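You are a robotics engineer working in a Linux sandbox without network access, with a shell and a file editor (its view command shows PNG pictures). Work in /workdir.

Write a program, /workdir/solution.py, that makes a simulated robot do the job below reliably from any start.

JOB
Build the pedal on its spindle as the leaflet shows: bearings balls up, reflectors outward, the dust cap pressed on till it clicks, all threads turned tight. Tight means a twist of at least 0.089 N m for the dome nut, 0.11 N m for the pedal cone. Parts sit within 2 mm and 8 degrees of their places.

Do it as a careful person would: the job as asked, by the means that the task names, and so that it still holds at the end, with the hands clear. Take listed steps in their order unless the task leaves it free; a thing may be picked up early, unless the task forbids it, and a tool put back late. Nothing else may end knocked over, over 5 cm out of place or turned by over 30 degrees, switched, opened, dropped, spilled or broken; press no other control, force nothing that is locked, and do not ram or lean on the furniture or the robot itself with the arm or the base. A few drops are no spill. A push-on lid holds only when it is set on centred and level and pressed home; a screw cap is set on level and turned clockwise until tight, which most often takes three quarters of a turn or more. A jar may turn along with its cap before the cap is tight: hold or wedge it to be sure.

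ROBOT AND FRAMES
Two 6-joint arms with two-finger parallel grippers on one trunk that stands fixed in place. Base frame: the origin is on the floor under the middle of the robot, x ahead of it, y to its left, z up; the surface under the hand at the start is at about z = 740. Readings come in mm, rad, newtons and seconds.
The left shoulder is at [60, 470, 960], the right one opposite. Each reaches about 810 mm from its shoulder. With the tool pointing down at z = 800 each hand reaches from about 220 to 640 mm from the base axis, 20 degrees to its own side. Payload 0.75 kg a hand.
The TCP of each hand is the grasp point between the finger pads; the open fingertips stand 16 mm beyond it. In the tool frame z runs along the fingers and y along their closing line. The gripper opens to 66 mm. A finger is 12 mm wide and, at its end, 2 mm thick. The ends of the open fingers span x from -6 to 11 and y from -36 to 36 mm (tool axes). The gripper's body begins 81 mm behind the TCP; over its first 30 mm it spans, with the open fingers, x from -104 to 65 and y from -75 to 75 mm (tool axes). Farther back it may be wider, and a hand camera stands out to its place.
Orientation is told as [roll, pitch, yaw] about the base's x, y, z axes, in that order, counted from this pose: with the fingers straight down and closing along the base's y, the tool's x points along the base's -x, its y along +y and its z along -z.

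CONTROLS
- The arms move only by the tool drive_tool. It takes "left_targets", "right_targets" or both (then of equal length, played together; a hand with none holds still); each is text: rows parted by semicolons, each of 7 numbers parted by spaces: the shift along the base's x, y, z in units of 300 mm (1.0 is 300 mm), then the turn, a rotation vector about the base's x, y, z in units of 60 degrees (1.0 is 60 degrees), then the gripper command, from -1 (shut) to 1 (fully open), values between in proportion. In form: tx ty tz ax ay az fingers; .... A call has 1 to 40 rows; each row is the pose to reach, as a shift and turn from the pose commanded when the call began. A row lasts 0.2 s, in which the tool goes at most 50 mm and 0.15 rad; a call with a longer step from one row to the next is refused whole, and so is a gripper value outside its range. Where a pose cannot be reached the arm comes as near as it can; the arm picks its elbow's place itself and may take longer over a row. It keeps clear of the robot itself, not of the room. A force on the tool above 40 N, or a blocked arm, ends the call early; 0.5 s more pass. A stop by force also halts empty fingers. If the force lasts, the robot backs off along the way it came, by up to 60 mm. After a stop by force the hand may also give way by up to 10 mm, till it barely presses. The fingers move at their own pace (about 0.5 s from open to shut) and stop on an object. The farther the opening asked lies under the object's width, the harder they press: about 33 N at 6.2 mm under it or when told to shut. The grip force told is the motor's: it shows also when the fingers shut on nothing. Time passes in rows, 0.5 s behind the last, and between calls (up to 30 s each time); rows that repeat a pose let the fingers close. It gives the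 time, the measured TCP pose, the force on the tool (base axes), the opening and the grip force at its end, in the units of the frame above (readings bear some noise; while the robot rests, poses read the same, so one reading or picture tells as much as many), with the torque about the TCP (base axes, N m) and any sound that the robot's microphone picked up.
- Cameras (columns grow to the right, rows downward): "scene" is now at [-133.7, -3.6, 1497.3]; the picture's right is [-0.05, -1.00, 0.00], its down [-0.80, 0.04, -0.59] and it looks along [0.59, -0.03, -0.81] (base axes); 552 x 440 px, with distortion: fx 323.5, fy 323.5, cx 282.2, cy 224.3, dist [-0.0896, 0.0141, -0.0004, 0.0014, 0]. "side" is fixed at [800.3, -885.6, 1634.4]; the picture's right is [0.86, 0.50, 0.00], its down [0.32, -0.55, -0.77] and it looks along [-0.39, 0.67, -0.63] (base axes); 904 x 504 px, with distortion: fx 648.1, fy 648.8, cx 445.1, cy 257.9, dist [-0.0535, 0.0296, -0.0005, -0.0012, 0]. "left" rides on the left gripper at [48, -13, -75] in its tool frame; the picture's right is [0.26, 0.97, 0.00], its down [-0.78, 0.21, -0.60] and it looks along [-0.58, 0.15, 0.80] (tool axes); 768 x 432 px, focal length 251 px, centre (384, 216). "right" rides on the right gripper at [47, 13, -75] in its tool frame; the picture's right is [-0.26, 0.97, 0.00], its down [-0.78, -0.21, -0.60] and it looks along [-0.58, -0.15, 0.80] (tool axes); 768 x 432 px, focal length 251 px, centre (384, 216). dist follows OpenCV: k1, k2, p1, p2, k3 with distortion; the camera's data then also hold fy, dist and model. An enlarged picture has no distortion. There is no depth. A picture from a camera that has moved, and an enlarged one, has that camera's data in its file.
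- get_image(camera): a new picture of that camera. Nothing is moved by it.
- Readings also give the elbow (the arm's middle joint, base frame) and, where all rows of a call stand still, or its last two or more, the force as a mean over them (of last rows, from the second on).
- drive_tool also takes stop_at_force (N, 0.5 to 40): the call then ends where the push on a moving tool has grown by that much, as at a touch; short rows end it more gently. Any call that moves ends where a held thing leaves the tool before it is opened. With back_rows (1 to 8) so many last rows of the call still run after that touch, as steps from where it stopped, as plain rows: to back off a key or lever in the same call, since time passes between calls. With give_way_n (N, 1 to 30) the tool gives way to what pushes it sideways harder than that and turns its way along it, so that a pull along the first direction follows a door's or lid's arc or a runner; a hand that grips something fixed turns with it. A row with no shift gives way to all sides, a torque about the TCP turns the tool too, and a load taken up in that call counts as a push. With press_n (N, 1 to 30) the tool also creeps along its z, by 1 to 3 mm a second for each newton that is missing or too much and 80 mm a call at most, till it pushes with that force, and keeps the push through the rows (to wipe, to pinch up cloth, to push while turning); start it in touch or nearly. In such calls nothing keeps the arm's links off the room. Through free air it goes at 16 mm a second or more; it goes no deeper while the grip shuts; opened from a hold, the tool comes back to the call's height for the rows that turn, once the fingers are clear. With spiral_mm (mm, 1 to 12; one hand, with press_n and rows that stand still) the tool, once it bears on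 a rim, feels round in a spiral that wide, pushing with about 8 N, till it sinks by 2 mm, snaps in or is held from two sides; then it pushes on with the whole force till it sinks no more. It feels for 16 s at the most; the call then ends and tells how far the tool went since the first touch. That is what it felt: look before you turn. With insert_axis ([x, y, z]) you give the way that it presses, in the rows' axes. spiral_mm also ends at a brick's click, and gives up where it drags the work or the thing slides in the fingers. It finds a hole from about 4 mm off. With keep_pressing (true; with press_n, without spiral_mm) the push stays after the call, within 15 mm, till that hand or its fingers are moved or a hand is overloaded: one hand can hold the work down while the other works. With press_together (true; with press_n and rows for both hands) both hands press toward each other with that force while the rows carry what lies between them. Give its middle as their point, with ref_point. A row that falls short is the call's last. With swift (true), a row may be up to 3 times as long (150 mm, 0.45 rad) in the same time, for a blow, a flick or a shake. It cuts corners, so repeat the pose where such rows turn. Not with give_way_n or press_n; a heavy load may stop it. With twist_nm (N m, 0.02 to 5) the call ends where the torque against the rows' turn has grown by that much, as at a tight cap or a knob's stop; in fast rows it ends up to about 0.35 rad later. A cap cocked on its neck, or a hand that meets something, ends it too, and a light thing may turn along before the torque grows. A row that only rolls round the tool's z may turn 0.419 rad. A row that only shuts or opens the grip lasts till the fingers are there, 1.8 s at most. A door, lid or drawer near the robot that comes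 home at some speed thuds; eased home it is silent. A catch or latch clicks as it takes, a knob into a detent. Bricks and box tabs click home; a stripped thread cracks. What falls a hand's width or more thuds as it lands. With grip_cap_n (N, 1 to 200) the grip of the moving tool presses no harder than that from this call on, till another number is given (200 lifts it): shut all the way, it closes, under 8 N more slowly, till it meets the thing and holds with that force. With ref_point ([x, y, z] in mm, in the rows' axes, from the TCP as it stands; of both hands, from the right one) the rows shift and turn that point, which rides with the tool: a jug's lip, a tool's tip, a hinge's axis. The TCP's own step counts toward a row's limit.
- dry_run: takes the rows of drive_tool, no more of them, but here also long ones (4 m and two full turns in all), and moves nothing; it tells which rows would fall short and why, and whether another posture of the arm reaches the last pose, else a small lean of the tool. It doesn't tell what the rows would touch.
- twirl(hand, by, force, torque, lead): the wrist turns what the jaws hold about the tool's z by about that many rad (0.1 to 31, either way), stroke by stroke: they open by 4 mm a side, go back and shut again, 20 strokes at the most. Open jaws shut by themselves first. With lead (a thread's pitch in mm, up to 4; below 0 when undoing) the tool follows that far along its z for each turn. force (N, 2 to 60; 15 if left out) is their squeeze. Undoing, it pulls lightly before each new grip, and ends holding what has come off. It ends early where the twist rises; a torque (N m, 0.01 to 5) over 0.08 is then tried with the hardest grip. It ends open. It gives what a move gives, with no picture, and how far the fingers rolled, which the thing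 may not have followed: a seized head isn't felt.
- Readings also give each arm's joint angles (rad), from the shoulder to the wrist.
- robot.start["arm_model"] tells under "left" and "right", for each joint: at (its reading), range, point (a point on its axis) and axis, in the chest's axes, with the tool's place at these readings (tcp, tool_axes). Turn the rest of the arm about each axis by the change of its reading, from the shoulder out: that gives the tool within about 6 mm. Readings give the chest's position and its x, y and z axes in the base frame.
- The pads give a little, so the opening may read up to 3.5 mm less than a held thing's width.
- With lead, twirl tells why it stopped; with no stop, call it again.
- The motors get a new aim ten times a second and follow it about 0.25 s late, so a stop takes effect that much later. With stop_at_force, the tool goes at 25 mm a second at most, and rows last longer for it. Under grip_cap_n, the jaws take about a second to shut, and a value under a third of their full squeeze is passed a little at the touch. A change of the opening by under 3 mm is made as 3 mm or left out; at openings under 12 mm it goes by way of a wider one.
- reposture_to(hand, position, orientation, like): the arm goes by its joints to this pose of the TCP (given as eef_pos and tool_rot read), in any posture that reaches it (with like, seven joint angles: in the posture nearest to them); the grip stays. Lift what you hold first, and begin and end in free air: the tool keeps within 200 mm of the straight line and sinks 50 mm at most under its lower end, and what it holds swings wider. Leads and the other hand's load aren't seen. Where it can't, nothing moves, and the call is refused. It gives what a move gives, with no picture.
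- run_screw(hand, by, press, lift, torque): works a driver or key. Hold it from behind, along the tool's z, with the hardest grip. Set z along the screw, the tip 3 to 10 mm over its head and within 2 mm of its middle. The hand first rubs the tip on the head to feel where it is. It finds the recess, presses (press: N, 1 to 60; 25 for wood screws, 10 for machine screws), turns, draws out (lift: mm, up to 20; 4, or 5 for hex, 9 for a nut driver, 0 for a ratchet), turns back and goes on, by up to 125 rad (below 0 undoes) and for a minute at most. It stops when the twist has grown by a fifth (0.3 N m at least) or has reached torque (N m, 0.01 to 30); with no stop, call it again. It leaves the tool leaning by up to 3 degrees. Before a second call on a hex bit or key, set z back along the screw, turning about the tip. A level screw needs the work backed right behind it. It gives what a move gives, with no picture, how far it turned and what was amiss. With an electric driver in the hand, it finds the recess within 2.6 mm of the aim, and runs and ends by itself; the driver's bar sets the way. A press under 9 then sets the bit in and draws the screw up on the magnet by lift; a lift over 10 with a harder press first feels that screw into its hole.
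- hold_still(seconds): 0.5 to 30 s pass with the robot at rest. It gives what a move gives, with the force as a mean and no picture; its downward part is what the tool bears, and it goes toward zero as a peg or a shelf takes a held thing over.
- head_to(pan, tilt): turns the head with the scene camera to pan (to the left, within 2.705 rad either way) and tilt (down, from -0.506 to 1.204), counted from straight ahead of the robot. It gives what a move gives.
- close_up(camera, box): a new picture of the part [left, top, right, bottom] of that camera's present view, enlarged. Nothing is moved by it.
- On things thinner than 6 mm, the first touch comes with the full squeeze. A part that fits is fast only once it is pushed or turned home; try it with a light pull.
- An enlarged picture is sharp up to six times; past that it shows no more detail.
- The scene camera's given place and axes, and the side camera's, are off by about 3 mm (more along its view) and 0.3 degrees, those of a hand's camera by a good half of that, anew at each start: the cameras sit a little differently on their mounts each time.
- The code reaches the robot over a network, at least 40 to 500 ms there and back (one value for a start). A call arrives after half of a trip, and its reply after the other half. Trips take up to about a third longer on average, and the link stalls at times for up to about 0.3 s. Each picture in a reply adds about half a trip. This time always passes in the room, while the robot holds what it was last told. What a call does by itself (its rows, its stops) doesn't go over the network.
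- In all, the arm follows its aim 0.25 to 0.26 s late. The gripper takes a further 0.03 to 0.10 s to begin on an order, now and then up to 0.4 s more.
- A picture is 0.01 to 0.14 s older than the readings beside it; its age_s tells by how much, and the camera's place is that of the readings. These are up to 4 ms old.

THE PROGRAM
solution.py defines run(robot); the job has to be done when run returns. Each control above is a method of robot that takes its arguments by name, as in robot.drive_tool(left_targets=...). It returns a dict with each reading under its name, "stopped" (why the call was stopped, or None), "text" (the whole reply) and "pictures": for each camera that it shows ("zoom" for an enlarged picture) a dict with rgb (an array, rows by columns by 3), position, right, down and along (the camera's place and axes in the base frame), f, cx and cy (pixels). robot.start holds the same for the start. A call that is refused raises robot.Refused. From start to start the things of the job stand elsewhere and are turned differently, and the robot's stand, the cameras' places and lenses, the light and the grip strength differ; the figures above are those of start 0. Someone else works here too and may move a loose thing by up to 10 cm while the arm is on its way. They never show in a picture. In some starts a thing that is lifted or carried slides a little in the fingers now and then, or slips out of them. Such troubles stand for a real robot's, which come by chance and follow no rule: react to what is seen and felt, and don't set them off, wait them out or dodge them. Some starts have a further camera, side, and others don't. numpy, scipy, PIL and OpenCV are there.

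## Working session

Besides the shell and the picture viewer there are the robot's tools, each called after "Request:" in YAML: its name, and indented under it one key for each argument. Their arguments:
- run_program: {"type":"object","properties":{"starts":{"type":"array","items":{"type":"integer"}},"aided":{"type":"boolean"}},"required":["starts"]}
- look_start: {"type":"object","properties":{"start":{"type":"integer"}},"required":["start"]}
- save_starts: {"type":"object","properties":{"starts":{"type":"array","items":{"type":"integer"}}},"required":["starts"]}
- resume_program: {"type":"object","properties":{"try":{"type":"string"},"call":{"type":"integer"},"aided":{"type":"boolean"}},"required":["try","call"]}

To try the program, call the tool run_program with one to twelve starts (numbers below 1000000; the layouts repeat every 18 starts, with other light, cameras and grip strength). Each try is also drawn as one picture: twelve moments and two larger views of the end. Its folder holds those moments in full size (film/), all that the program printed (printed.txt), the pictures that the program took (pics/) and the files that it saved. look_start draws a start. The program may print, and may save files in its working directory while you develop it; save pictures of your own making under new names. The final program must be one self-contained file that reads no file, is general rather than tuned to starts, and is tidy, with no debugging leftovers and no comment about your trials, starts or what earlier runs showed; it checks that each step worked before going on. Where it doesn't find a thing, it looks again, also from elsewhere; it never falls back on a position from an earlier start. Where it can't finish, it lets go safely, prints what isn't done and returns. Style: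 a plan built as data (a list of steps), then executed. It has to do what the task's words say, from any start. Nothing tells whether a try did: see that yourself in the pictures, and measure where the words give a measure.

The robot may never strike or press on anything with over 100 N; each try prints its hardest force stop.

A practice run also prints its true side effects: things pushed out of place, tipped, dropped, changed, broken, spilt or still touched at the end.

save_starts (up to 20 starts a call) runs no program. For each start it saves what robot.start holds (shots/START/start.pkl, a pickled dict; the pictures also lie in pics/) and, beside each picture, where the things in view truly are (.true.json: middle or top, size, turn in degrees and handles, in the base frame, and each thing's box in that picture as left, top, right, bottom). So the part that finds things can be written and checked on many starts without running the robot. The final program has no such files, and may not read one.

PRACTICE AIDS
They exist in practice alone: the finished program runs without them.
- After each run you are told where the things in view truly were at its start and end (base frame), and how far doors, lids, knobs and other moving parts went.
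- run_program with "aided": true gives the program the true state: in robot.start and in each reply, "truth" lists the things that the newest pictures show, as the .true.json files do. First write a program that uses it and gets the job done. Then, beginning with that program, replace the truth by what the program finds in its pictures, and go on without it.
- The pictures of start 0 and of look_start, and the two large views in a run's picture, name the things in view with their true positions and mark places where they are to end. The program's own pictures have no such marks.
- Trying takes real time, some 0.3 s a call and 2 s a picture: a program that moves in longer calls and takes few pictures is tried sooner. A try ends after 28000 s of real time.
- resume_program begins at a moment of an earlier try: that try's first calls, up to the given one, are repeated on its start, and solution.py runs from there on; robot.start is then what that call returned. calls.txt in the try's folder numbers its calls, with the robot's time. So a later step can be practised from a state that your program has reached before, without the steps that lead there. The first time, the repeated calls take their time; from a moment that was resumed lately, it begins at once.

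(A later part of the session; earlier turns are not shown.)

```bash
cd /workdir; cat src/60_planning.py
```

```text
# ---------------------------------------------------------------- planning moves

PLAY = 8.0      # the fingers open this much wider than a part
PAD_AXIS = (0.5, 0, 12.5)      # where the pads hold a part that the wrist is to turn
PAD_CORNERS = np.array([(-2, 0, FINGER_TIP), (9, 0, FINGER_TIP)])
GUARD = Body(guard_shape(), pose())
CLOCK = np.arange(12) * WHOLE / 12
UPRIGHT_REACH = 560.0       # from a shoulder to where a hand that points down works well on the pedal


class HemmedIn(Trouble):
    """A part lies where no hand can take it."""


class Room:
    """Tells how near a hand comes to the things about it."""

    def __init__(self, bench, *without):
        self.ground, self.bodies = bench.ground, [*bench.bodies(*without), GUARD]
        self.clouds = [body.cloud for body in self.bodies]
        self.boxes = np.array([(cloud.min(0), cloud.max(0)) for cloud in self.clouds])

    def gap(self, mover, enough):
        corners = mover.corners
        gap = min(enough, corners[:, 2].min() - TABLE)
        low, high = corners.min(0) - gap, corners.max(0) + gap
        for k in np.flatnonzero(np.all((self.boxes[:, 0] < high) & (self.boxes[:, 1] > low), axis=1)):
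            near = self.clouds[k][np.all((self.clouds[k] > low) & (self.clouds[k] < high), axis=1)]
            gap = min(gap, self.bodies[k].gap(corners).min(), mover.gap(near).min(initial=gap))
        return gap

    def gaps(self, hand, opening, load=None):
        """How far the fingers with their load, and the rest of the gripper, keep from everything."""
        riders = fingers_at(opening) + ([load] if load else [])
        return min(self.gap(body.moved(hand @ body.pose), 25) for body in riders), self.gap(Body(GRIPPER, hand), 30)

    def sunk(self, hand, opening):
        """How far the hand must rise for its fingertips to clear the ground as they shut."""
        halves = opening / 2 + 2, (opening - PLAY) / 2
        tips = carry(hand, np.vstack([PAD_CORNERS + (0, side * half, 0) for half in halves for side in FINGERS]))
        return max(0, (self.ground.height(tips) + 0.4 - tips[:, 2]).max())


@dataclass(eq=False)
class Move:
    """An arm takes a part and brings it to a goal."""
    grip: Grip
    hold: np.ndarray            # the hand in the part's axes
    pitch: float                # of the fingers against the part's axis
    arm: Arm = None
    goal: np.ndarray = None
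    cost: float = 0.0
    final: bool = False         # whether the goal is on the pedal

    @property
    def opening(self):
        return self.grip.width + PLAY


@cache
def holds(kind):
    """The moves, as yet without arm or goal, in which the hand itself clears the part."""
    found = []
    for grip, pitch in itertools.product(kind.grips, np.arange(-100, 101, 5 if kind.period == HALF else 10) * DEG):
        pad = PAD_AXIS if kind.threaded and not pitch else (3.5 + 3 * np.sin(2 * pitch), 0, 12.5)
        fingers = fingers_at(grip.width + PLAY)
        for yaw in grip.phase + all_round(grip.period or 15 * DEG):
            hold = pose(grip.point, tool_axes(yaw, pitch) @ rx(grip.cant)) @ inverse(pose(pad))
            cloud = carry(inverse(hold), kind.shape.cloud)
            if GRIPPER.gap(cloud).min() > 3 and all(finger.gap(cloud).min() > 1.5 for finger in fingers):
                found.append(Move(grip, hold, pitch))
    return found


def slant(hand):
    """A cost for a hand that leans, above all with its camera low."""
    return 2.5 * np.arccos(min(1, -hand[2, 2])) ** 2 + 2 * min(0, hand[2, 0]) ** 2


def cheapest(moves, risk):
    """The move whose cost and risk are least together, or None. Risks take time to reckon."""
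    best = None
    for move in sorted(moves, key=lambda option: option.cost):
        if move.cost >= (best.cost - 0.3 if best else np.inf):
            break
        move.cost += risk(move)
        if move.cost < (best.cost if best else np.inf):
            best = move
    return best


class Planner:
    """Chooses the arm, the hold and the goal for one part."""

    def __init__(self, bench, part):
        self.bench, self.part, self.kind, self.room = bench, part, part.kind, Room(bench, part)
        self.known = {}

    def remembered(self, function, hand, *more):
        key = (function, np.int32(np.round(hand * 20)).tobytes(), more)
            self.known[key] = function(hand, *more)

    def effort(self, arm, hand):
        """A cost for an awkward pose, or one like those that went wrong."""
        again = sum(np.exp(-(norm((hand - snag) * (50, 50, 50, 1)) / 40) ** 2) for snag in self.part.snags)
        return self.remembered(arm.linkage.strain, hand) + slant(hand) + 1.5 * again

    def risk(self, hands, opening):
        """A cost for the tightest of these poses. A fingertip may just touch what is under it."""
        worst = 0
        for hand in hands:
            fingers, gripper = self.remembered(self.room.gaps, raised(hand, 2), opening)
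            if fingers < 0.8 or gripper < 5:
                return np.inf
            worst = max(worst, 5 * np.exp(-fingers / 0.8) * (fingers < 2.3) + 6 * np.exp(-gripper / 6))
        wider = self.remembered(self.room.gaps, raised(hands[0], 2), opening + 5)[0]
        return worst + 0.4 * max(0, 2 - wider)

    def risk_on_table(self, move, frame):
        hand = frame @ move.hold
        return self.risk([hand @ pose((0, 0, -back)) for back in (0, 20, 45, 70)] + [raised(hand, 35)], move.opening)

    def blindness(self, hand, move):
        """A cost that grows as the jig, seen past the fingers and the part, tells less about where the part is."""
        lens, part = move.arm.lens, Body(self.kind.shape, hand @ inverse(move.hold))
        sight = Sight([lens], hand @ move.arm.mount)
        fingers = [body.moved(hand @ body.pose) for body in fingers_at(move.grip.width)]
        points, _, normals, weights = sight.samples(self.bench.jig, lens, [part, *fingers])
        rates = np.einsum("ni,nij->nj", normals, sight.pixel_rates(lens, points))
        rates = np.c_[rates, np.cross(points - part.place, rates)]
        covariance = np.linalg.inv(rates.T * weights @ rates + np.eye(6) / 1000)
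        return np.clip(0.8 * (np.trace(covariance[:2, :2]) - 1), 0, 10)

    def takings(self, frame):
        """The moves, as yet without a goal, that take the part from this pose."""
        for move in holds(self.kind):
            hand = frame @ move.hold
            up = unit(hand[2, :3] * (1, 0, 1))
            rise = self.room.sunk(hand, move.opening) / (hand[2, :3] @ up) if hand[2, 2] < -0.4 else np.inf
            depths = (carry(inverse(move.hold), move.grip.point) - PAD_CORNERS) @ up - rise
            for arm in self.bench.arms if max(depths) > move.grip.depth else []:
                depth = max(depths) if self.kind.period else np.mean(depths)
                cost = self.effort(arm, hand) + move.grip.cost + 2 / np.clip(depth, 0.3, 2) - 1
                if cost < np.inf:
                    yield replace(move, hold=move.hold @ pose(rise * up), arm=arm, cost=cost)

    def fitting(self, frame, seat, depth):
        """The best move from this pose straight on to the seat, which lies so deep under its entry."""
        threaded, moves = self.kind.threaded, []
        period = 0 if threaded else self.kind.period
        goals = [seat @ upright(0, 0, 0, yaw) for yaw in all_round(period or 30 * DEG)]
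        for taking, goal in itertools.product(self.takings(frame), goals):
            if taking.grip.fits and abs(taking.pitch) < (0.01 if threaded else 1.3):
                hand = goal @ taking.hold
                cost = taking.cost + 1.5 * self.effort(taking.arm, raised(hand, depth + 6))
                if threaded:        # leave room for a long first stroke
                    cost += 0.5 * (taking.arm.linkage.joints(hand)[5] + 1)
                moves.append(replace(taking, goal=goal, final=True, cost=cost))

        def risk(move):
            heights = min(depth, self.kind.drop), 8 + depth / 2, 8 + depth
            hands = [raised(move.goal @ move.hold, height) for height in heights]
            tightness = self.risk_on_table(move, frame) + self.risk(hands, move.opening)
            return tightness + (self.blindness(raised(hands[2], -8), move) if tightness < np.inf else 0)

        return cheapest(moves, risk)

    def clearance(self, spots):
        """How far the part would keep from everything at these spots, however it is turned."""
        return KDTree(np.vstack(self.room.clouds)[:, :2]).query(spots[..., :2])[0] - self.kind.radius

    def free_spots(self):
        """Places well apart where the part may be put down, those that both arms reach best first."""
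        radius = self.kind.radius
        spots = np.mgrid[240:640:10, -450:450:10, TABLE:TABLE + 1].reshape(3, -1).T
        clear = self.clearance(spots)
        spots = spots[(clear > 18) & (clear < 70) & (self.bench.foreign.query(spots)[0] > radius + 30)]
        farthest = np.max([norm(spots - arm.linkage.shoulder, axis=1) for arm in self.bench.arms], axis=0)
        chosen = []
        for spot in spots[np.argsort(farthest + 0.3 * norm(spots - self.part.place, axis=1))]:
            if all(norm(spot - other) > 25 + radius for other in chosen):
                chosen.append(spot)
                yield spot

    def put_at(self, move, spot, axes, onward, lift=0):
        """The move with a goal on the table, or a little above it."""
        goal = raised(self.remembered(self.resting, pose(spot, axes)), lift)
        effort = self.effort(move.arm, goal @ move.hold) + 0.1 * lift
        drop = self.room.sunk(goal @ move.hold, move.opening) if effort < np.inf else 0
        return replace(move, goal=raised(goal, drop), final=False, cost=move.cost + effort + onward + 0.2 * drop)

    def resting(self, frame):
        return self.room.ground.rested(self.kind.shape, frame[:3, :3], frame[None, :3, 3])[0]

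    def standing(self, moves, onward):
        """The best of these moves with a goal at which the part is left upright; onward lists poses and their costs."""
        options = []
        for move, (frame, cost) in itertools.product(moves, onward):
            leans = (move.pitch, np.clip(move.pitch, -0.35, 0.35), move.pitch + 0.25, move.pitch - 0.25)
            for tilt in np.unique(np.clip(move.pitch - np.array(leans), -self.kind.tip, self.kind.tip)):
                axes = turn(tilt * (frame @ move.hold)[:3, 1]) @ frame[:3, :3]
                options.append(self.put_at(move, frame[:3, 3], axes, cost + 3 * abs(tilt)))
        return cheapest(options, lambda move: self.risk_on_table(move, move.goal))

    def putting_away(self, move):
        """This move, with a goal on the table."""
        spots = itertools.islice(self.free_spots(), 30)
        move = self.standing([replace(move, cost=0)], [(upright(*spot, yaw), 0) for spot in spots for yaw in CLOCK])
        if not move:
            raise Trouble(f"no place to put the {self.part.name} down was found")
        return move

    def relays(self, deed):
        """For each spot from which the deed could be done: the part's possible poses there, with their costs."""
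        for spot in itertools.islice(self.free_spots(), 50):
            count = round(self.kind.period / CLOCK[1]) or 1
            sequels = [deed(self.resting(upright(*spot, yaw))) for yaw in CLOCK[:count]]
            if any(sequels):
                turned = zip(CLOCK, itertools.cycle(sequels))
                yield [(upright(*spot, yaw), sequel.cost + 2) for yaw, sequel in turned if sequel]

    def safe_takings(self, frame):
        """The best taking for each arm, grip and pitch."""
        groups = {}
        for move in self.takings(frame):
            groups.setdefault((move.arm, move.grip, move.pitch), []).append(move)
        bests = [cheapest(group, lambda move: self.risk_on_table(move, frame)) for group in groups.values()]
        return [move for move in bests if move]

    def tipping(self, frame):
        """The best move that stands the part on its rim where it is. A thin one is turned farther, to topple over."""
        spot, options = frame[:3, 3], []
        if self.kind.sides:
            ends = [(tilt, 0, 10 * (QUARTER - tilt)) for tilt in (QUARTER, 82 * DEG)]
        elif self.clearance(spot) > 8:
            ends = [(QUARTER + over, lift, 25 / over / self.kind.radius)
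                    for over in (10 * DEG, 20 * DEG, 30 * DEG) for lift in (0, 15, 35)]
        else:
            return None
        for move, (tilt, lift, cost), yaw in itertools.product(self.safe_takings(frame), ends, CLOCK):
            if tilt - abs(move.pitch) < 81 * DEG:
                axes = rz(yaw) @ turn(np.copysign(tilt, move.pitch) * move.hold[:3, 1])
                options.append(self.put_at(move, spot - self.kind.fall(axes), axes, cost, lift))
        return cheapest(options, lambda move: self.risk_on_table(move, move.goal))

    def turning(self, frame):
        """The best move that leaves a lying part where it can be taken by its top end."""
        moves, options = self.safe_takings(frame), []
        for spot, yaw in itertools.product(itertools.islice(self.free_spots(), 8), CLOCK):
            axes = rz(yaw) @ frame[:3, :3]
            there = self.resting(pose(spot, axes))
            sequel = cheapest([move for move in self.takings(there) if abs(move.pitch) < 0.9 + self.kind.tip / 2],
                              lambda move: self.risk_on_table(move, there))
            options += [self.put_at(move, spot, axes, sequel.cost) for move in moves if sequel]
        return cheapest(options, lambda move: self.risk_on_table(move, move.goal))

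    def next_move(self, seat, depth):
        """Straight on to the pedal, or over on its rim if it is inverted; or first to a better place for that."""
        def deed(frame):
            return self.tipping(frame) if self.part.inverted else self.fitting(frame, seat, depth)

        direct = deed(self.part.pose)
        if direct and direct.cost < 7 + 6 * self.part.inverted:
            return direct
        relay = self.standing(self.safe_takings(self.part.pose), sum(itertools.islice(self.relays(deed), 8), []))
        if not direct and not relay and self.part.lying:
            relay = self.turning(self.part.pose)
        if not direct and not relay:
            raise HemmedIn(f"no way to take the {self.part.name} was found")
        return min(filter(None, (direct, relay)), key=lambda move: move.cost)

    def dragging(self):
        """A move in which the shut fingertips bear on the part's back and draw it into the open, or within reach."""
        part, cloud, others = self.part, self.part.cloud, np.vstack(self.room.clouds)
        things = KDTree(others[others[:, 2] > cloud[:, 2].min() + 2, :2])
        core = cloud[np.argsort(norm((cloud - part.middle)[:, :2], axis=1))[:len(cloud) // 3]]
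        top = np.r_[part.middle[:2], core[:, 2].max()]
        grip, moves = Grip(carry(inverse(part.pose), top), 8.0, 0), []
        for way in (length * heading(yaw) for length in (24, 48) for yaw in CLOCK):
            ranges = [things.query((cloud + way * share)[:, :2])[0] for share in (0.2, 0.4, 0.7, 1)]
            reach = min(norm((top + way - arm.linkage.shoulder)[:2]) for arm in self.bench.arms)
            gain = 10 * np.sqrt(np.minimum(ranges, 30)).mean() - 0.1 * max(0, abs(reach - 400) - 100)
            gain -= 90 * (self.bench.foreign.query(cloud + way)[0].min() < 25)
            for arm, yaw, lean in itertools.product(self.bench.arms, CLOCK, (0, 0.3, 0.6)):
                hand = pose(top, tool_axes(yaw, lean)) @ pose((-3.5, 0, -FINGER_TIP))
                cost = self.effort(arm, hand) + self.effort(arm, shifted(hand, way)) - gain
                moves.append(Move(grip, inverse(part.pose) @ hand, lean, arm, shifted(part.pose, way), cost))

        def risk(move):
            return self.risk([raised(frame @ move.hold, 4) for frame in (part.pose, move.goal)], grip.width)

        return self.feasible(moves, risk)

    def tamping(self, seat, ready):
        """A move in which the fingertips bear on the part's top, as squarely as can be; one arm stands ready."""
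        grip, moves = Grip((0, 0, self.kind.top[0]), self.kind.top[1], 0), []
        yaws = all_round(HALF if self.kind.period else 5 * DEG)
        for arm, pitch, yaw in itertools.product(self.bench.arms, np.arange(-30, 31, 5) * DEG, yaws):
            hold = pose(grip.point, tool_axes(yaw, pitch))
            hold = hold @ inverse(pose((3.5 - 5 * np.clip(12 * hold[2, 0], -1, 1), 0, FINGER_TIP + 0.5)))
            hand = seat @ hold
            change = norm(difference(hand, arm.hand)[3:]) if arm is ready else 2
            cost = self.effort(arm, raised(hand, 20)) + 20 * abs(pitch) + change
            moves.append(Move(grip, hold, pitch, arm, seat, cost))

        def risk(move):
            down = seat @ move.hold
            return self.risk([raised(down, 7)], move.opening) + self.risk([raised(down, 2)], grip.width)

        return self.feasible(moves, risk)

    def feasible(self, moves, risk):
        move = cheapest(moves, risk)
        if not move:
            raise Trouble(f"the {self.part.name} cannot be reached")
        return move

    def towing(self):
        """A straight slide of the jig to where the arms work better on it, or None."""
        jig = self.part
        ways = np.mgrid[-250:101:10, -200:201:10, 0:1].reshape(3, -1).T.astype(float)
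        studs = carry(jig.pose, [(-STUD_OFFSET, 0, 0), (STUD_OFFSET, 0, 0)]) + ways[:, None]
        left, right = (norm((studs - arm.linkage.shoulder)[..., :2], axis=2).max(1) - UPRIGHT_REACH
                       for arm in self.bench.arms)
        shared = 4 * np.maximum(right, 0) + 1.2 * np.maximum(left, 0)
        handed_over = 4 * np.maximum(left, 0) + 0.7 * abs(right - 115) + 120
        margins = self.bench.foreign.query(carry(jig.pose, box(94, 70, 0)) + ways[:, None])[0].min(1)
        costs = np.minimum(shared, handed_over) + 0.7 * np.maximum(38 - margins, 0) + 0.05 * norm(ways, axis=1)
        base = jig.cloud[jig.cloud[:, 2] < TABLE + 1][::2, :2]
        things = KDTree(np.vstack(self.room.clouds)[:, :2])
        at_first, takings = things.query(base)[0].min(), list(self.takings(jig.pose))

        def is_clear(way):
            return all(things.query(base + way[:2] * gone / norm(way))[0].min() > min(12, at_first - 1 + gone / 15)
                       for gone in np.arange(norm(way), 0, -12))

        def slid(move, way):
            goal = shifted(jig.pose, way)
            squareness = 3 * abs((goal @ move.hold)[:3, 1] @ way) / norm(way)
            return replace(move, goal=goal, cost=move.cost + self.effort(move.arm, goal @ move.hold) - squareness)

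        def risk(move):
            return self.risk_on_table(move, jig.pose) + self.risk_on_table(move, move.goal)

        for k in itertools.takewhile(lambda k: ways[k].any(), np.argsort(costs + 30 * ways.any(1))):
            if margins[k] > 6 and is_clear(ways[k]):
                best = cheapest([slid(move, ways[k]) for move in takings], risk)
                if best:
                    return best
        return None
```

```bash
cd /workdir; cat src/70_skills.py
```

```text
# ---------------------------------------------------------------- handling things

ATTEMPTS = 7
CRUISE = TABLE + 170      # at this height the fingers pass over all the parts and the spindle


class Worker:
    """Carries out one step of the plan, looking as it goes. It finds both arms parked and leaves them so."""

    def __init__(self, bench, step):
        self.bench, self.step = bench, step
        self.arm, self.move = bench.arms[0], None

    def work(self):
        raise NotImplementedError

    def carry_out(self):
        """Does the work, starting over after each mishap. Tells whether it got done."""
        mishaps = (Trouble, self.bench.robot.Refused, ValueError)
        for attempt in range(ATTEMPTS):
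            try:
                if attempt:
                    self.recover(attempt)
                self.work()
                self.park()
                return True
            except mishaps as mishap:
                print(f"{self.step.title}: {mishap}")
        for action in (self.unload, self.park):
            with suppress(*mishaps):
                action()
        return False

    def unload(self):
        self.release()

    def recover(self, attempt):
        self.unload()
        self.park()
        self.bench.track_landmarks()

    def travel(self, goal):
        """A quick move to the goal by the lowest way that keeps clear of everything."""
        arm, room = self.arm, Room(self.bench)
        ends, routes = (arm.hand, goal), []

        def margin(q):
            hand = arm.linkage.real(arm.linkage.forward(q))
            wanted = min(20, *(0.4 * norm(difference(hand, end) * [1, 1, 0.5, 80, 80, 80]) for end in ends))
            return min(room.gaps(hand, max(arm.gap, arm.opening), arm.load)) - wanted

        lowest = CRUISE if norm((goal - arm.hand)[:2, 3]) > 100 else min(end[2, 3] for end in ends)
        for level, inward in itertools.product(np.r_[lowest, lowest + 20:1030:25], (0, 60)):
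            vias = [shifted(end, (-inward * (end[0, 3] > 380), 0, max(0, level - end[2, 3]))) for end in ends]
            path = arm.route(*[via for via, end in zip(vias, ends) if norm(via - end) > 1], goal)
            routes.append((min(map(margin, path[:-2]), default=0), path))
            if routes[-1][0] >= 0:
                break
        expect(arm.follow(max(routes, key=lambda route: route[0])[1]))

    def withdraw(self, distance):
        expect(self.arm.glide(self.arm.hand @ pose((0, 0, -distance)), 9))

    def park(self):
        arm = self.arm
        if not arm.load and Room(self.bench).gaps(arm.hand, arm.gap)[0] < 6:
            self.withdraw(30)
        if norm(arm.hand - arm.home) > 60:
            self.travel(arm.home)
        arm.go_home()

    def use(self, arm):
        if arm is not self.arm and norm(self.arm.hand - self.arm.home) > 60:
            self.park()
        if arm is not self.arm or norm(arm.hand - arm.home) < 60:
            arm.go_home()       # a stop of the other arm may have shifted its aim
        self.arm = arm

    def scout(self, part):
        """Looks for a part from straight above with the hands' cameras, first where it was last."""
        bench = self.bench
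        grid = itertools.product((290, 440, 590), range(-480, 481, 160))
        areas = [np.array([x, y, TABLE]) for x, y in (part.place[:2], *grid)]
        for middle in sorted(areas, key=lambda area: norm(area - part.place)):
            views = [(arm, pose(middle + 290 * UP, tool_axes(azimuth, 0.15)) @ inverse(arm.mount))
                     for arm in bench.arms for azimuth in np.arange(24) * WHOLE / 24]
            arm, hand = min(views, key=lambda view: view[0].linkage.strain(view[1]))
            if arm.linkage.strain(hand) < np.inf and min(Room(bench).gaps(hand, FULL_OPENING)) > 20:
                self.use(arm)
                arm.opening = FULL_OPENING
                self.travel(hand)
                body = bench.match(part, bench.look(arm, bench.landmark_near(middle), middle + box(210, 220, 0), 0))
                if body.support > FOUND:
                    return part.adopt(body)
        raise Trouble(f"the {part.name} was not found")

    def approach(self, part, plan):
        """Brings a hand before the part, and plans anew until the part lies as the plan took it to."""
        for _ in range(4):
            self.move, planned, inverted = plan(), part.corners, part.inverted
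            self.use(self.move.arm)
            self.arm.opening = self.move.opening + 12
            self.travel(part.pose @ self.move.hold @ pose((0, 0, -65)))
            self.bench.study(self.arm, part, afresh=True)
            moved = max(2 * KDTree(planned).query(part.corners)[0].max(), norm(planned - part.corners, axis=1).max())
            if moved < 8 and part.inverted == inverted:
                return
        raise Trouble(f"the {part.name} could not be made out")

    def grasp(self, part):
        arm, move = self.arm, self.move
        arm.opening = move.opening
        for back, across, up, tilt in ((20, 1.5, 4, 2), (0, 0.8, 1.3 - move.grip.depth / 4, 1.2)):
            expect(arm.glide(part.pose @ move.hold @ pose((0, 0, -back - 2)), 10))
            self.bench.study(arm, part, afresh=False)
            arm.settle(part.pose @ move.hold @ pose((0, 0, -back)), across=across, up=up, tilt=tilt)
        low = Room(self.bench).sunk(raised(part.pose @ move.hold, -1.1), move.opening)
        if low:     # it is taken with the fingertips on the ground, and lightly, or it would pop out of them
            arm.dip((0, 0, FINGER_TIP), 1.6)
        part.handled = True
        arm.set_fingers(move.grip.width - (3.5 if low and not part.kind.period else part.kind.squeeze))
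        if not self.gripping or arm.gap > move.grip.width + 1.5:
            raise Trouble(f"the fingers missed the {part.name}")

    @property
    def gripping(self):
        """Whether the part keeps the fingers apart; they may have slackened without losing it."""
        return self.arm.gap > max(1.5, self.move.grip.width - (4.5 if self.arm.read("gripper_force") > 2 else 1.5))

    def pick(self, part, lift):
        self.grasp(part)
        arm, pinch = self.arm, pose(self.move.grip.point, self.move.hold[:3, :3])
        held = inverse(arm.hand) @ part.pose @ pinch
        held = pose(held[:3, 3] * (1, 0, 1), swung(held, 1, (0, 1, 0))[:3, :3]) @ inverse(pinch)
        arm.part, arm.load = part, part.moved(held)
        expect(arm.glide(raised(arm.hand, lift), 5))
        self.check_load(afresh=True)

    def check_load(self, sight=None, afresh=False):
        """Finds how the part sits between the fingers. It may slide and tip, but a large change must show clearly."""
        arm, load, grip = self.arm, self.arm.load, self.move.grip
        if not self.gripping:
            raise Trouble(f"the {load.name} left the fingers")
        view = Sight([sight.pictures[-1] if sight else arm.picture(carry(arm.hand, load.surroundings(8)))], arm.mount)
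        pedal = [body.moved(inverse(arm.hand) @ body.pose) for body in (self.bench.jig, *self.bench.fitted)]
        screens = fingers_at(arm.gap) + pedal
        tip, proof = (0.6, 0.2) if grip.point[2] > 20 else (3, 0.1)
        lever = load.place - carry(load.pose, grip.point)
        play = doubt_at(np.diag([1.0, 0.25, 1.0, tip * DEG, 3 * DEG, DEG]) ** 2, lever)
        best = load.moved(spread=play / 100)
        fit([view], [best], screens, (3,))
        for doubtful in (1, 9):
            body = load.moved(spread=doubtful * play)
            gain = settle_on(view, [body], body, screens) - best.support
            if gain > min(0.1 * norm(body.place - load.place), proof) * (not afresh):
                best = body
            if best.support > 0.5:
                break
        if best.support < 0.35:
            raise Trouble(f"the {load.name} does not sit right in the fingers")
        load.pose, load.support = best.pose, best.support
        if tilt_of(self.move.hold @ load.pose) > 0.4:
            raise Trouble(f"the {load.name} has swung round in the fingers")

    def release(self, opening=None):
        arm = self.arm
        if arm.part:
            arm.part.pose, arm.part.spread = arm.hand @ arm.load.pose, doubt(2, 2, 3, 3)
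        arm.part = arm.load = None
        if self.move:
            arm.set_fingers(opening or max(arm.opening, self.move.opening))

    def put_down(self):
        """Leaves the held part at the move's goal on the table."""
        arm, bench, goal, part = self.arm, self.bench, self.move.goal, self.arm.part
        self.travel(raised(goal @ inverse(arm.load.pose), 25))
        bench.look(arm, bench.landmark_near(goal[:3, 3]), needed=0)
        with suppress(Trouble):
            self.check_load()
        expect(arm.glide(raised(goal, 7) @ inverse(arm.load.pose)))
        arm.settle(raised(goal, 5) @ inverse(arm.load.pose), arm.load.place, across=3, up=1.5, tilt=0.8)
        arm.dip(arm.load.place, (arm.hand @ arm.load.pose - goal)[2, 3] + 1)
        self.release()
        fall = part.kind.fall(goal[:3, :3])
        part.pose = bench.ground.rested(part.shape, part.kind.settled(goal[:3, :3]), (part.middle + fall)[None])[0]
        part.spread, part.perches = doubt(5, 0, 0, 5 * bool(part.kind.period or part.lying)), []
        part.note_ends(part.inverted and not fall.any())
        self.withdraw(65)
        bench.study(arm, part, afresh=True)


class Surveyor(Worker):
    """Finds the things on the table."""

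    def work(self):
        self.bench.survey()

    def recover(self, attempt):
        self.park()


class Hauler(Worker):
    """Slides the jig along the table, by its collar, to where the arms work well on it."""

    def work(self):
        for _ in range(6):
            move = Planner(self.bench, self.bench.jig).towing()
            if not move:
                break
            self.tow(move)

    def tow(self, move):
        jig = self.bench.jig
        self.approach(jig, lambda: move)
        self.grasp(jig)
        arm = self.arm
        start, hold = arm.hand, inverse(jig.pose) @ arm.hand
        for _ in range(2):
            way = (move.goal @ hold - arm.hand)[:3, 3] * (1, 1, 0)
            if norm(way) > 8 and arm.gap > move.grip.width - 1:
                goal = pose([*(arm.hand[:2, 3] + unit(way)[:2] * min(50, norm(way))), start[2, 3]], start[:3, :3])
                arm.glide(goal, 9, free=False, push=10 * unit(way) + 4 * UP)
        self.release()
        moved = arm.hand @ inverse(hold)
        jig.pose = upright(*moved[:2, 3], TABLE, yaw_of(moved))
        self.withdraw(100)
        self.park()
        self.bench.track_landmarks()


# ---------------------------------------------------------------- fitting parts

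HARDEST_PUSH = 32.0     # N
STROKE_END = 2.6        # the wrist turns threads between this angle and its opposite
LEAST_TWIST = 0.22      # N m at the wrist: twice what the tightest thread must have


def likeliest_hole(misses):
    """Where a hole most likely lies from where it was seen, given the places at which a part did not go in."""
    places = np.mgrid[-10:11, -10:11, 0:1].reshape(3, -1).T / 5

    def nearness(spot, spread=0.5):
        return np.exp(-0.5 * (norm((places - spot)[:, :2], axis=1) / spread) ** 2)

    belief = nearness(0, 0.6) * np.prod([1 - 0.7 * nearness(miss) for miss in misses], axis=0)
    return max(places, key=lambda spot: belief @ nearness(spot))


class Fitter(Worker):
    """Fetches a part, slips it on and presses it home."""

    def __init__(self, bench, step):
        super().__init__(bench, step)
        loose = [part for part in bench.parts if part.kind is step.kind and part.seat is None]
        self.part = max(loose, key=lambda part: part.found)
        self.site = None        # the part's seat on the jig, turned as the hand brings it
        self.seat = None        # and where that was last seen
        self.height = None      # how far above the seat the part was left, once it is on
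        self.delivery = None    # the move that took it toward the pedal, while it may be there

    def work(self):
        if self.height is None:
            if not self.arm.load:
                self.fetch()
            self.put_on()
        if self.part.seat is None:
            self.finish()
        self.part.pose, self.part.seat = self.bench.jig.pose @ self.site, self.site

    def fetch(self):
        """Takes the part up, by way of a better place on the table if need be."""
        bench, part, step = self.bench, self.part, self.step
        for _ in range(6):
            try:
                self.approach(part, lambda: Planner(bench, part).next_move(bench.jig.pose @ step.seat, step.depth))
            except HemmedIn:
                if self.is_on(part.pose):
                    raise
                self.drag()
                continue
            if self.move.final:
                self.seat, self.site = self.move.goal, inverse(bench.jig.pose) @ self.move.goal
            self.pick(part, 30 + step.depth * self.is_on(part.pose))
            if self.move.final:
                self.delivery = self.move
                return
            self.put_down()
        raise Trouble(f"the {part.name} could not be taken as it must go on")

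    def drag(self):
        """Draws the part away from what hems it in, unless a close look shows that it can be taken after all."""
        bench, part, step = self.bench, self.part, self.step
        self.approach(part, lambda: Planner(bench, part).dragging())
        with suppress(HemmedIn):
            Planner(bench, part).next_move(bench.jig.pose @ step.seat, step.depth)
            return
        arm, hand, way = self.arm, part.pose @ self.move.hold, (self.move.goal - part.pose)[:3, 3] * (1, 1, 0)
        part.handled, part.perches = True, []
        expect(arm.glide(raised(hand, 6), 10, opening=self.move.grip.width))
        arm.settle(raised(hand, 4), across=1.5, up=2, tilt=3)
        for goal in (hand, shifted(hand, way)):
            expect(arm.glide(goal, 3, free=False, push=-4 * UP))
        self.withdraw(65)
        part.pose, part.spread = shifted(part.pose, 0.8 * way), doubt(6, 2, 3, 15)
        bench.study(arm, part, afresh=True)

    def is_on(self, frame, above=0.0):
        """Whether the part, at this pose, is on its spindle, stud or slot."""
        offset = (frame - self.bench.jig.pose @ self.step.seat)[:3, 3]
        return norm(offset[:2]) < 3 and -3 < offset[2] < self.step.depth + above

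    @property
    def carrying(self):
        """Whether the part is in the fingers and can be taken away, being at most just started on its way down."""
        start = 0 if self.part.kind.threaded else 6
        return bool(self.arm.load) and self.gripping and not self.is_on(self.arm.hand @ self.arm.load.pose, -start)

    def unload(self):
        if not self.carrying:
            return self.release()
        as_held = replace(self.move, hold=inverse(self.arm.load.pose))
        self.delivery, self.move = None, Planner(self.bench, self.part).putting_away(as_held)
< truncated lines 323-342 >
...around(part.place, 130))) or attempt % 3 == 0:
            self.scout(part)

    def seen_on(self):
        """Goes to look whether the part has stayed on the pedal."""
        self.move, self.seat, last = self.delivery, self.bench.jig.pose @ self.site, self.part.pose
        self.use(self.move.arm)
        self.travel(raised(self.seat, self.step.depth + 25) @ self.move.hold)
        if self.unseated(self.step.depth) == np.inf or not self.is_on(self.part.pose, 2):
            self.delivery, self.part.pose = None, last
        return bool(self.delivery)

    def inspect(self):
        """Looks at the held part and at what it goes on."""
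        arm, bench = self.arm, self.bench
        held = arm.load.moved(arm.hand @ arm.load.pose)
        sight = bench.look(arm, bench.jig, np.vstack([held.surroundings(6), around(held.place - 8 * UP, 20)]))
        self.check_load(sight)
        guide, self.seat = bench.guide(self.step), bench.jig.pose @ self.site
        if guide is not bench.jig:
            nominal = bench.jig.pose @ guide.seat
            last, guide.pose = guide.pose, nominal
            seen = bench.refit(sight, guide, doubt(0.5, 0.15, 0.2, 2))
            guide.pose = seen.pose if seen.support > 0.5 else last
            self.seat = guide.pose @ inverse(nominal) @ self.seat

    @property
    def offset(self):
        """How far the held part is from its seat."""
        return (self.arm.hand @ self.arm.load.pose - self.seat)[:3, 3]

    @property
    def steerable(self):
        """Whether the wrist stays bent, and so keeps all its freedoms, with the held part upright."""
        return self.arm.linkage.joints(raised(self.seat, self.offset[2]) @ inverse(self.arm.load.pose))[4] > 0.13

    def line_up(self, spot, aim):
        """Hovers just over a spot, told from the seat, until a look confirms the aim. Tells where it is headed."""
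        arm = self.arm
        for again in range(4):
            above = arm.swung_up(shifted(self.seat, spot) @ inverse(arm.load.pose), arm.load.place, 3)
            if norm(arm.miss(above, arm.load.place)[:3]) > 4:
                expect(arm.glide(raised(above, 0.5)))
            if arm.settle(above, arm.load.place, aim * (1 + 0.3 * again), up=1.5) and again:
                break
            self.inspect()
            if self.offset[2] < spot[2] - 2.2:
                break
        return (arm.swung_up(arm.hand, arm.load.place, spot[2] - self.offset[2]) @ arm.load.pose - self.seat)[:3, 3]

    def lowest(self):
        """How near to its seat the held part can be taken before the hand meets something."""
        hand, room = self.seat @ inverse(self.arm.load.pose), Room(self.bench)
        for level in np.arange(0, 22, 0.5):
            fingers, gripper = room.gaps(raised(hand, level), self.move.grip.width)
            if fingers > 0.3 and gripper > 5:
                break
        return level

    def backs_off(self):
        """Lifts the held part a little, and tells whether it came; a tight fit does not."""
        start = self.arm.hand
        expect(self.arm.glide(raised(start, 6), free=False))
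        return (self.arm.hand - start)[2, 3] > 2.5

    def pass_gate(self, gate):
        """Takes the held part down past an edge on which it could catch. Tells whether the hand can go on with it."""
        arm, height, misses = self.arm, gate.z - self.step.z, []
        centres_itself = gate is not self.step.gates[0] and self.part.kind.tries
        while len(misses) < (centres_itself or 10) and self.steerable:
            headed = self.line_up(likeliest_hole(misses) + height * UP, gate.aim)
            if self.lowest() > height:
                return False
            arm.dip(arm.load.place, self.offset[2] - height + min(4.5, height))
            self.inspect()
            aside, past = norm(self.offset[:2]), height - self.offset[2]
            if aside < 1.8 and self.part.kind.threaded or aside < 2.5 and past > max(2.2, 1.3 + aside):
                return True
            misses.append(headed)
            if len(misses) == centres_itself or not self.backs_off():
                return False
        if centres_itself:
            return False
        raise Trouble(f"the {self.part.name} would not go on")

    def descend(self, level):
        """Lowers the held part, in stages too short to strip it from the fingers. Tells whether it got this low."""
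        arm, stuck = self.arm, 0
        for _ in range(25):
            if self.offset[2] < level + 1.2 or stuck > 1:
                break
            stage = max(self.offset[2] - 11, level - 0.7)
            expect(arm.glide(raised(self.seat, stage) @ inverse(arm.load.pose), 4, free=False, push=-1.5 * UP))
            if self.offset[2] > stage + 5:
                stuck = 0 if self.backs_off() else stuck + 1
                self.inspect()
            elif stage < level:
                break
        return self.offset[2] < level + 5

    def engage(self):
        """Brings the held part over its place and past the gates. Tells whether the hand can go on with it."""
        step = self.step
        self.travel(raised(self.bench.jig.pose @ self.site, step.depth + 22) @ inverse(self.arm.load.pose))
        self.inspect()
        for gate in step.gates:
            level = gate.z - step.z + 7
            if gate is not step.gates[0] and self.offset[2] > level + 6:
                if not self.descend(level):
                    return False
                self.inspect()
            if not self.pass_gate(gate):
                return False
        return True

    def put_on(self):
        if self.engage() and not self.part.kind.tight:
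            self.descend(self.lowest())
        self.height = max(self.offset[2], 0)
        self.release()

    def push_down(self, goal):
        """Takes the hand straight down to the goal, pushing the harder the more it is held up, and firmly at last."""
        arm, force, stalls = self.arm, 0.0, 0
        for _ in range(50):
            height = (arm.hand - goal)[2, 3]
            stage = max(height - min(9, HARDEST_PUSH + 4 - force), -1)
            arm.glide(raised(goal, stage), 4, free=False, push=-min(force + 6 * (height < 1), HARDEST_PUSH) * UP)
            reached = (arm.hand - goal)[2, 3]
            stalls = stalls + 1 if force == HARDEST_PUSH and reached > height - 0.3 else 0
            if self.pressed(height) or stalls == 2:
                return
            force = np.clip(force + np.clip(0.7 * (reached - stage - 0.5), -5, 5) + 2 * (stage < 0), 0, HARDEST_PUSH)

    def pressed(self, height):
        return height < 1

    def tamp(self):
        """Presses the part home with the fingertips, and tells how far short of that they stayed."""
        move = Planner(self.bench, self.part).tamping(self.seat, self.arm)
        goal, tip = move.goal @ move.hold, carry(inverse(move.hold), move.grip.point)
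        self.use(move.arm)
        arm = self.arm
        arm.opening = move.opening + 6
        if norm(arm.miss(goal, tip) * [1, 1, 0, 30, 30, 30]) > 5:
            self.travel(raised(goal, self.height + 25))
            self.bench.look(arm, self.bench.jig)
        expect(arm.glide(raised(goal, self.height + 5)))
        self.bench.look(arm, self.bench.jig, around(carry(arm.hand, tip), 25))
        arm.settle(raised(goal, self.height + 5), tip, across=0.7, up=2)
        arm.set_fingers(move.grip.width)
        self.push_down(goal)
        short = max(0, -arm.miss(goal, tip)[2])
        expect(arm.glide(raised(arm.hand, 6), free=False, opening=move.opening + 12))
        self.withdraw(20)
        return short

    def unseated(self, height):
        """Looks how far the part is from its seat; it may have stayed this high above it, and askew."""
        bench, part, fits = self.bench, self.part, []
        part.pose, askew = raised(self.seat, height / 2), np.clip(30 / part.shape.bounds[0][2], 2, 14)
        sight = bench.look(self.arm, bench.jig, part.surroundings(10 + height / 2))
        starts = [(level, np.zeros(3)) for level in np.arange(0, height + 1.5, 3)]
        starts += [(height - 3, 0.7 * heading(yaw)) for yaw in CLOCK[::2] if askew == 14 and height > 3]
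        steel = sight.pictures[-1].colours[[STEEL]] * (part.kind is BEARING)    # an empty cup has a bearing's outline
        for level, tilt in starts:
            part.pose = raised(self.seat, level) @ pose(axes=turn(tilt))
            body = bench.refit(sight, part, doubt(0.5, 1.5, askew if level else 2, 4), 4 if part.kind is NUT else 1)
            colour = 0.45 if level else 0.3 if body.support < 0.72 else 0.08       # steel may mirror the table
            if body.support > 0.5 and sight.likeness(body, bench.bodies(part), 1 - steel) > colour:
                fits.append((body.support + 0.07 * (not level) - 0.1 * norm(tilt), body))
        part.pose = self.seat
        if not fits:
            return np.inf
        part.adopt(max(fits, key=lambda entry: entry[0])[1])
        miss = difference(part.pose, self.seat)
        return norm(miss[:5] * [0.6, 0.6, 1 if miss[2] > 0 else 0.5, 12, 12])

    def finish(self):
        if self.height < self.part.kind.drop + 8 and not self.part.kind.tight:
            self.withdraw(25)
            if self.unseated(self.height) < 1.3 and self.pressed(0):
                return
        for _ in range(3):
            felt, seen = self.tamp(), self.unseated(3)
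            if (2 * felt + seen) / 3 < 1.5:
                return
            if seen == np.inf:
                break
            self.height = felt
        raise Trouble(f"the {self.part.name} is not in its seat")


class Snapper(Fitter):
    """Fits a part that clicks when it is home."""

    def put_on(self):
        for arm in self.bench.arms:
            arm.sounds = ""
        super().put_on()

    def pressed(self, height):
        return any(sound in arm.sounds for arm in self.bench.arms for sound in ("snap", "click"))

    def finish(self):
        super().finish()
        if not self.pressed(0):
            print(f"{self.step.title}: it is in its seat and was pressed hard, but no click was heard")


class Screwer(Fitter):
    """Fits a threaded part and turns it tight. One whose ends look alike may take only the other way up."""

    turns = 0.0         # that the part has been given
    taken_at = None     # the hand's reading when it last took the part
    slips = 0           # how often the part has pried the fingers apart, as a tight one does in a weak grip

    @property
    def loose(self):
        """An opening in which the fingers turn freely about the part."""
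        return 2 * self.part.kind.radius + 5.5

    @property
    def holds_fast(self):
        """Whether the part sits squarely in the fingers and is not working its way out of them."""
        arm = self.arm
        drift = norm((arm.told - self.taken_at)[:2, 3])
        return bool(arm.load) and abs(arm.gap + 1 - self.move.grip.width) < 1.3 and drift < 2.2

    def put_on(self):
        self.engage()
        self.height = self.offset[2]

    def regrip(self):
        """Lets the part go, turns the wrist back and takes the part again."""
        arm, bench, part, centred = self.arm, self.bench, self.part, self.arm.hand
        hold = pose(self.move.grip.point, self.move.hold[:3, :3]) @ inverse(pose(PAD_AXIS))
        self.release(self.loose)
        if norm((centred - self.seat)[:2, 3]) > 2.8:
            self.withdraw(18)
        else:
            arm.settle(raised(centred, 0.5), across=1.5, up=2, tilt=2)
        expect(arm.roll(-SIXTH * ((arm.q[5] + STROKE_END + 0.1) // SIXTH)))
        for _ in range(2):
            part.pose = upright(*self.seat[:2, 3], part.place[2], yaw_of(part.pose))
            seen = bench.refit(bench.look(arm, bench.jig, part.surroundings(10)), part, doubt(0.7, 1, 1, 5), 3)
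            if seen.support < FOUND:
                raise Trouble(f"the {part.name} came off its thread")
            alike = (upright(*seen.place, yaw_of(seen.pose) + yaw) for yaw in all_round(part.kind.period or DEG))
            part.pose = min(alike, key=lambda frame: norm((frame @ hold - arm.hand)[:3, :3]))
            hand = part.pose @ hold
            if (arm.hand - hand)[2, 3] < 9:
                break
            expect(arm.glide(raised(hand, 6)))
        arm.settle(hand, across=0.6, up=0.7)
        arm.set_fingers(self.move.grip.width - (4 if part.kind.period else 9))
        arm.part, arm.load = part, part.moved(inverse(arm.hand) @ part.pose)

    def stroke(self):
        """Turns the held part as far as the wrist goes, slowly and firmly near its seat. Tells whether it resisted."""
        arm, start, resisted = self.arm, self.arm.q[5], False
        pace, limit, opening = (0.04, 0.12, 0) if self.offset[2] < 2 else (0.3, 0.07, arm.opening)
        arm.set_fingers(opening, bearing=6)
        while arm.q[5] < STROKE_END - 0.1 and self.holds_fast and not resisted:
            angle = min(STROKE_END - arm.q[5], 21.5 * pace)
            resisted = arm.roll(angle, pace, THREAD_PITCH * angle / WHOLE, twist_nm=limit) or arm.twist > limit + 0.07
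        self.turns += (arm.q[5] - start) / WHOLE
        return resisted

    def tighten(self):
        """Turns on in small steps with the hardest grip, and tells whether the wrist then bears the twist it should."""
        arm, felt = self.arm, [0.1]
        wanted = max(self.step.twist - 0.01 * self.slips, LEAST_TWIST)
        arm.set_fingers(0, bearing=6)
        while len(felt) < 15 and self.holds_fast:
            arm.roll(np.clip(0.2 * (wanted - felt[-1]), 0.012, 0.035))
            felt.append(arm.twist)
            if np.mean(felt[-2:]) > wanted:
                return True
        if np.mean(felt[-5:]) > 0.9 * LEAST_TWIST:
            self.slips += 1
        return False

    def turn_home(self):
        """Turns the part until it has borne the twist in two grips running. Tells whether it did."""
        self.turns, borne = 0.0, 0
        for _ in range(28):
            self.taken_at = self.arm.told
            if self.holds_fast:
                borne = borne + 1 if (borne or self.stroke()) and self.offset[2] < 3 and self.tighten() else 0
            if borne == 2 or self.turns > self.step.turns + 1.7 and not borne:
                break
            self.regrip()
        return borne == 2

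    def take_off(self):
        """Lifts off a part that found no thread, and leaves it on the table to be turned over."""
        self.regrip()
        expect(self.arm.glide(raised(self.arm.hand, 25), 3, free=False))
        self.inspect()
        self.part.inverted = self.carrying
        self.unload()

    def finish(self):
        part = self.part
        if not self.turn_home():
            if part.kind.reversible and self.offset[2] < 3:
                self.take_off()
            raise Trouble(f"the {part.name} would not turn tight")
        self.release(self.loose)
        self.withdraw(25)
        if self.unseated(0) > 1.8:
            raise Trouble(f"the {part.name} is not in its seat")
```

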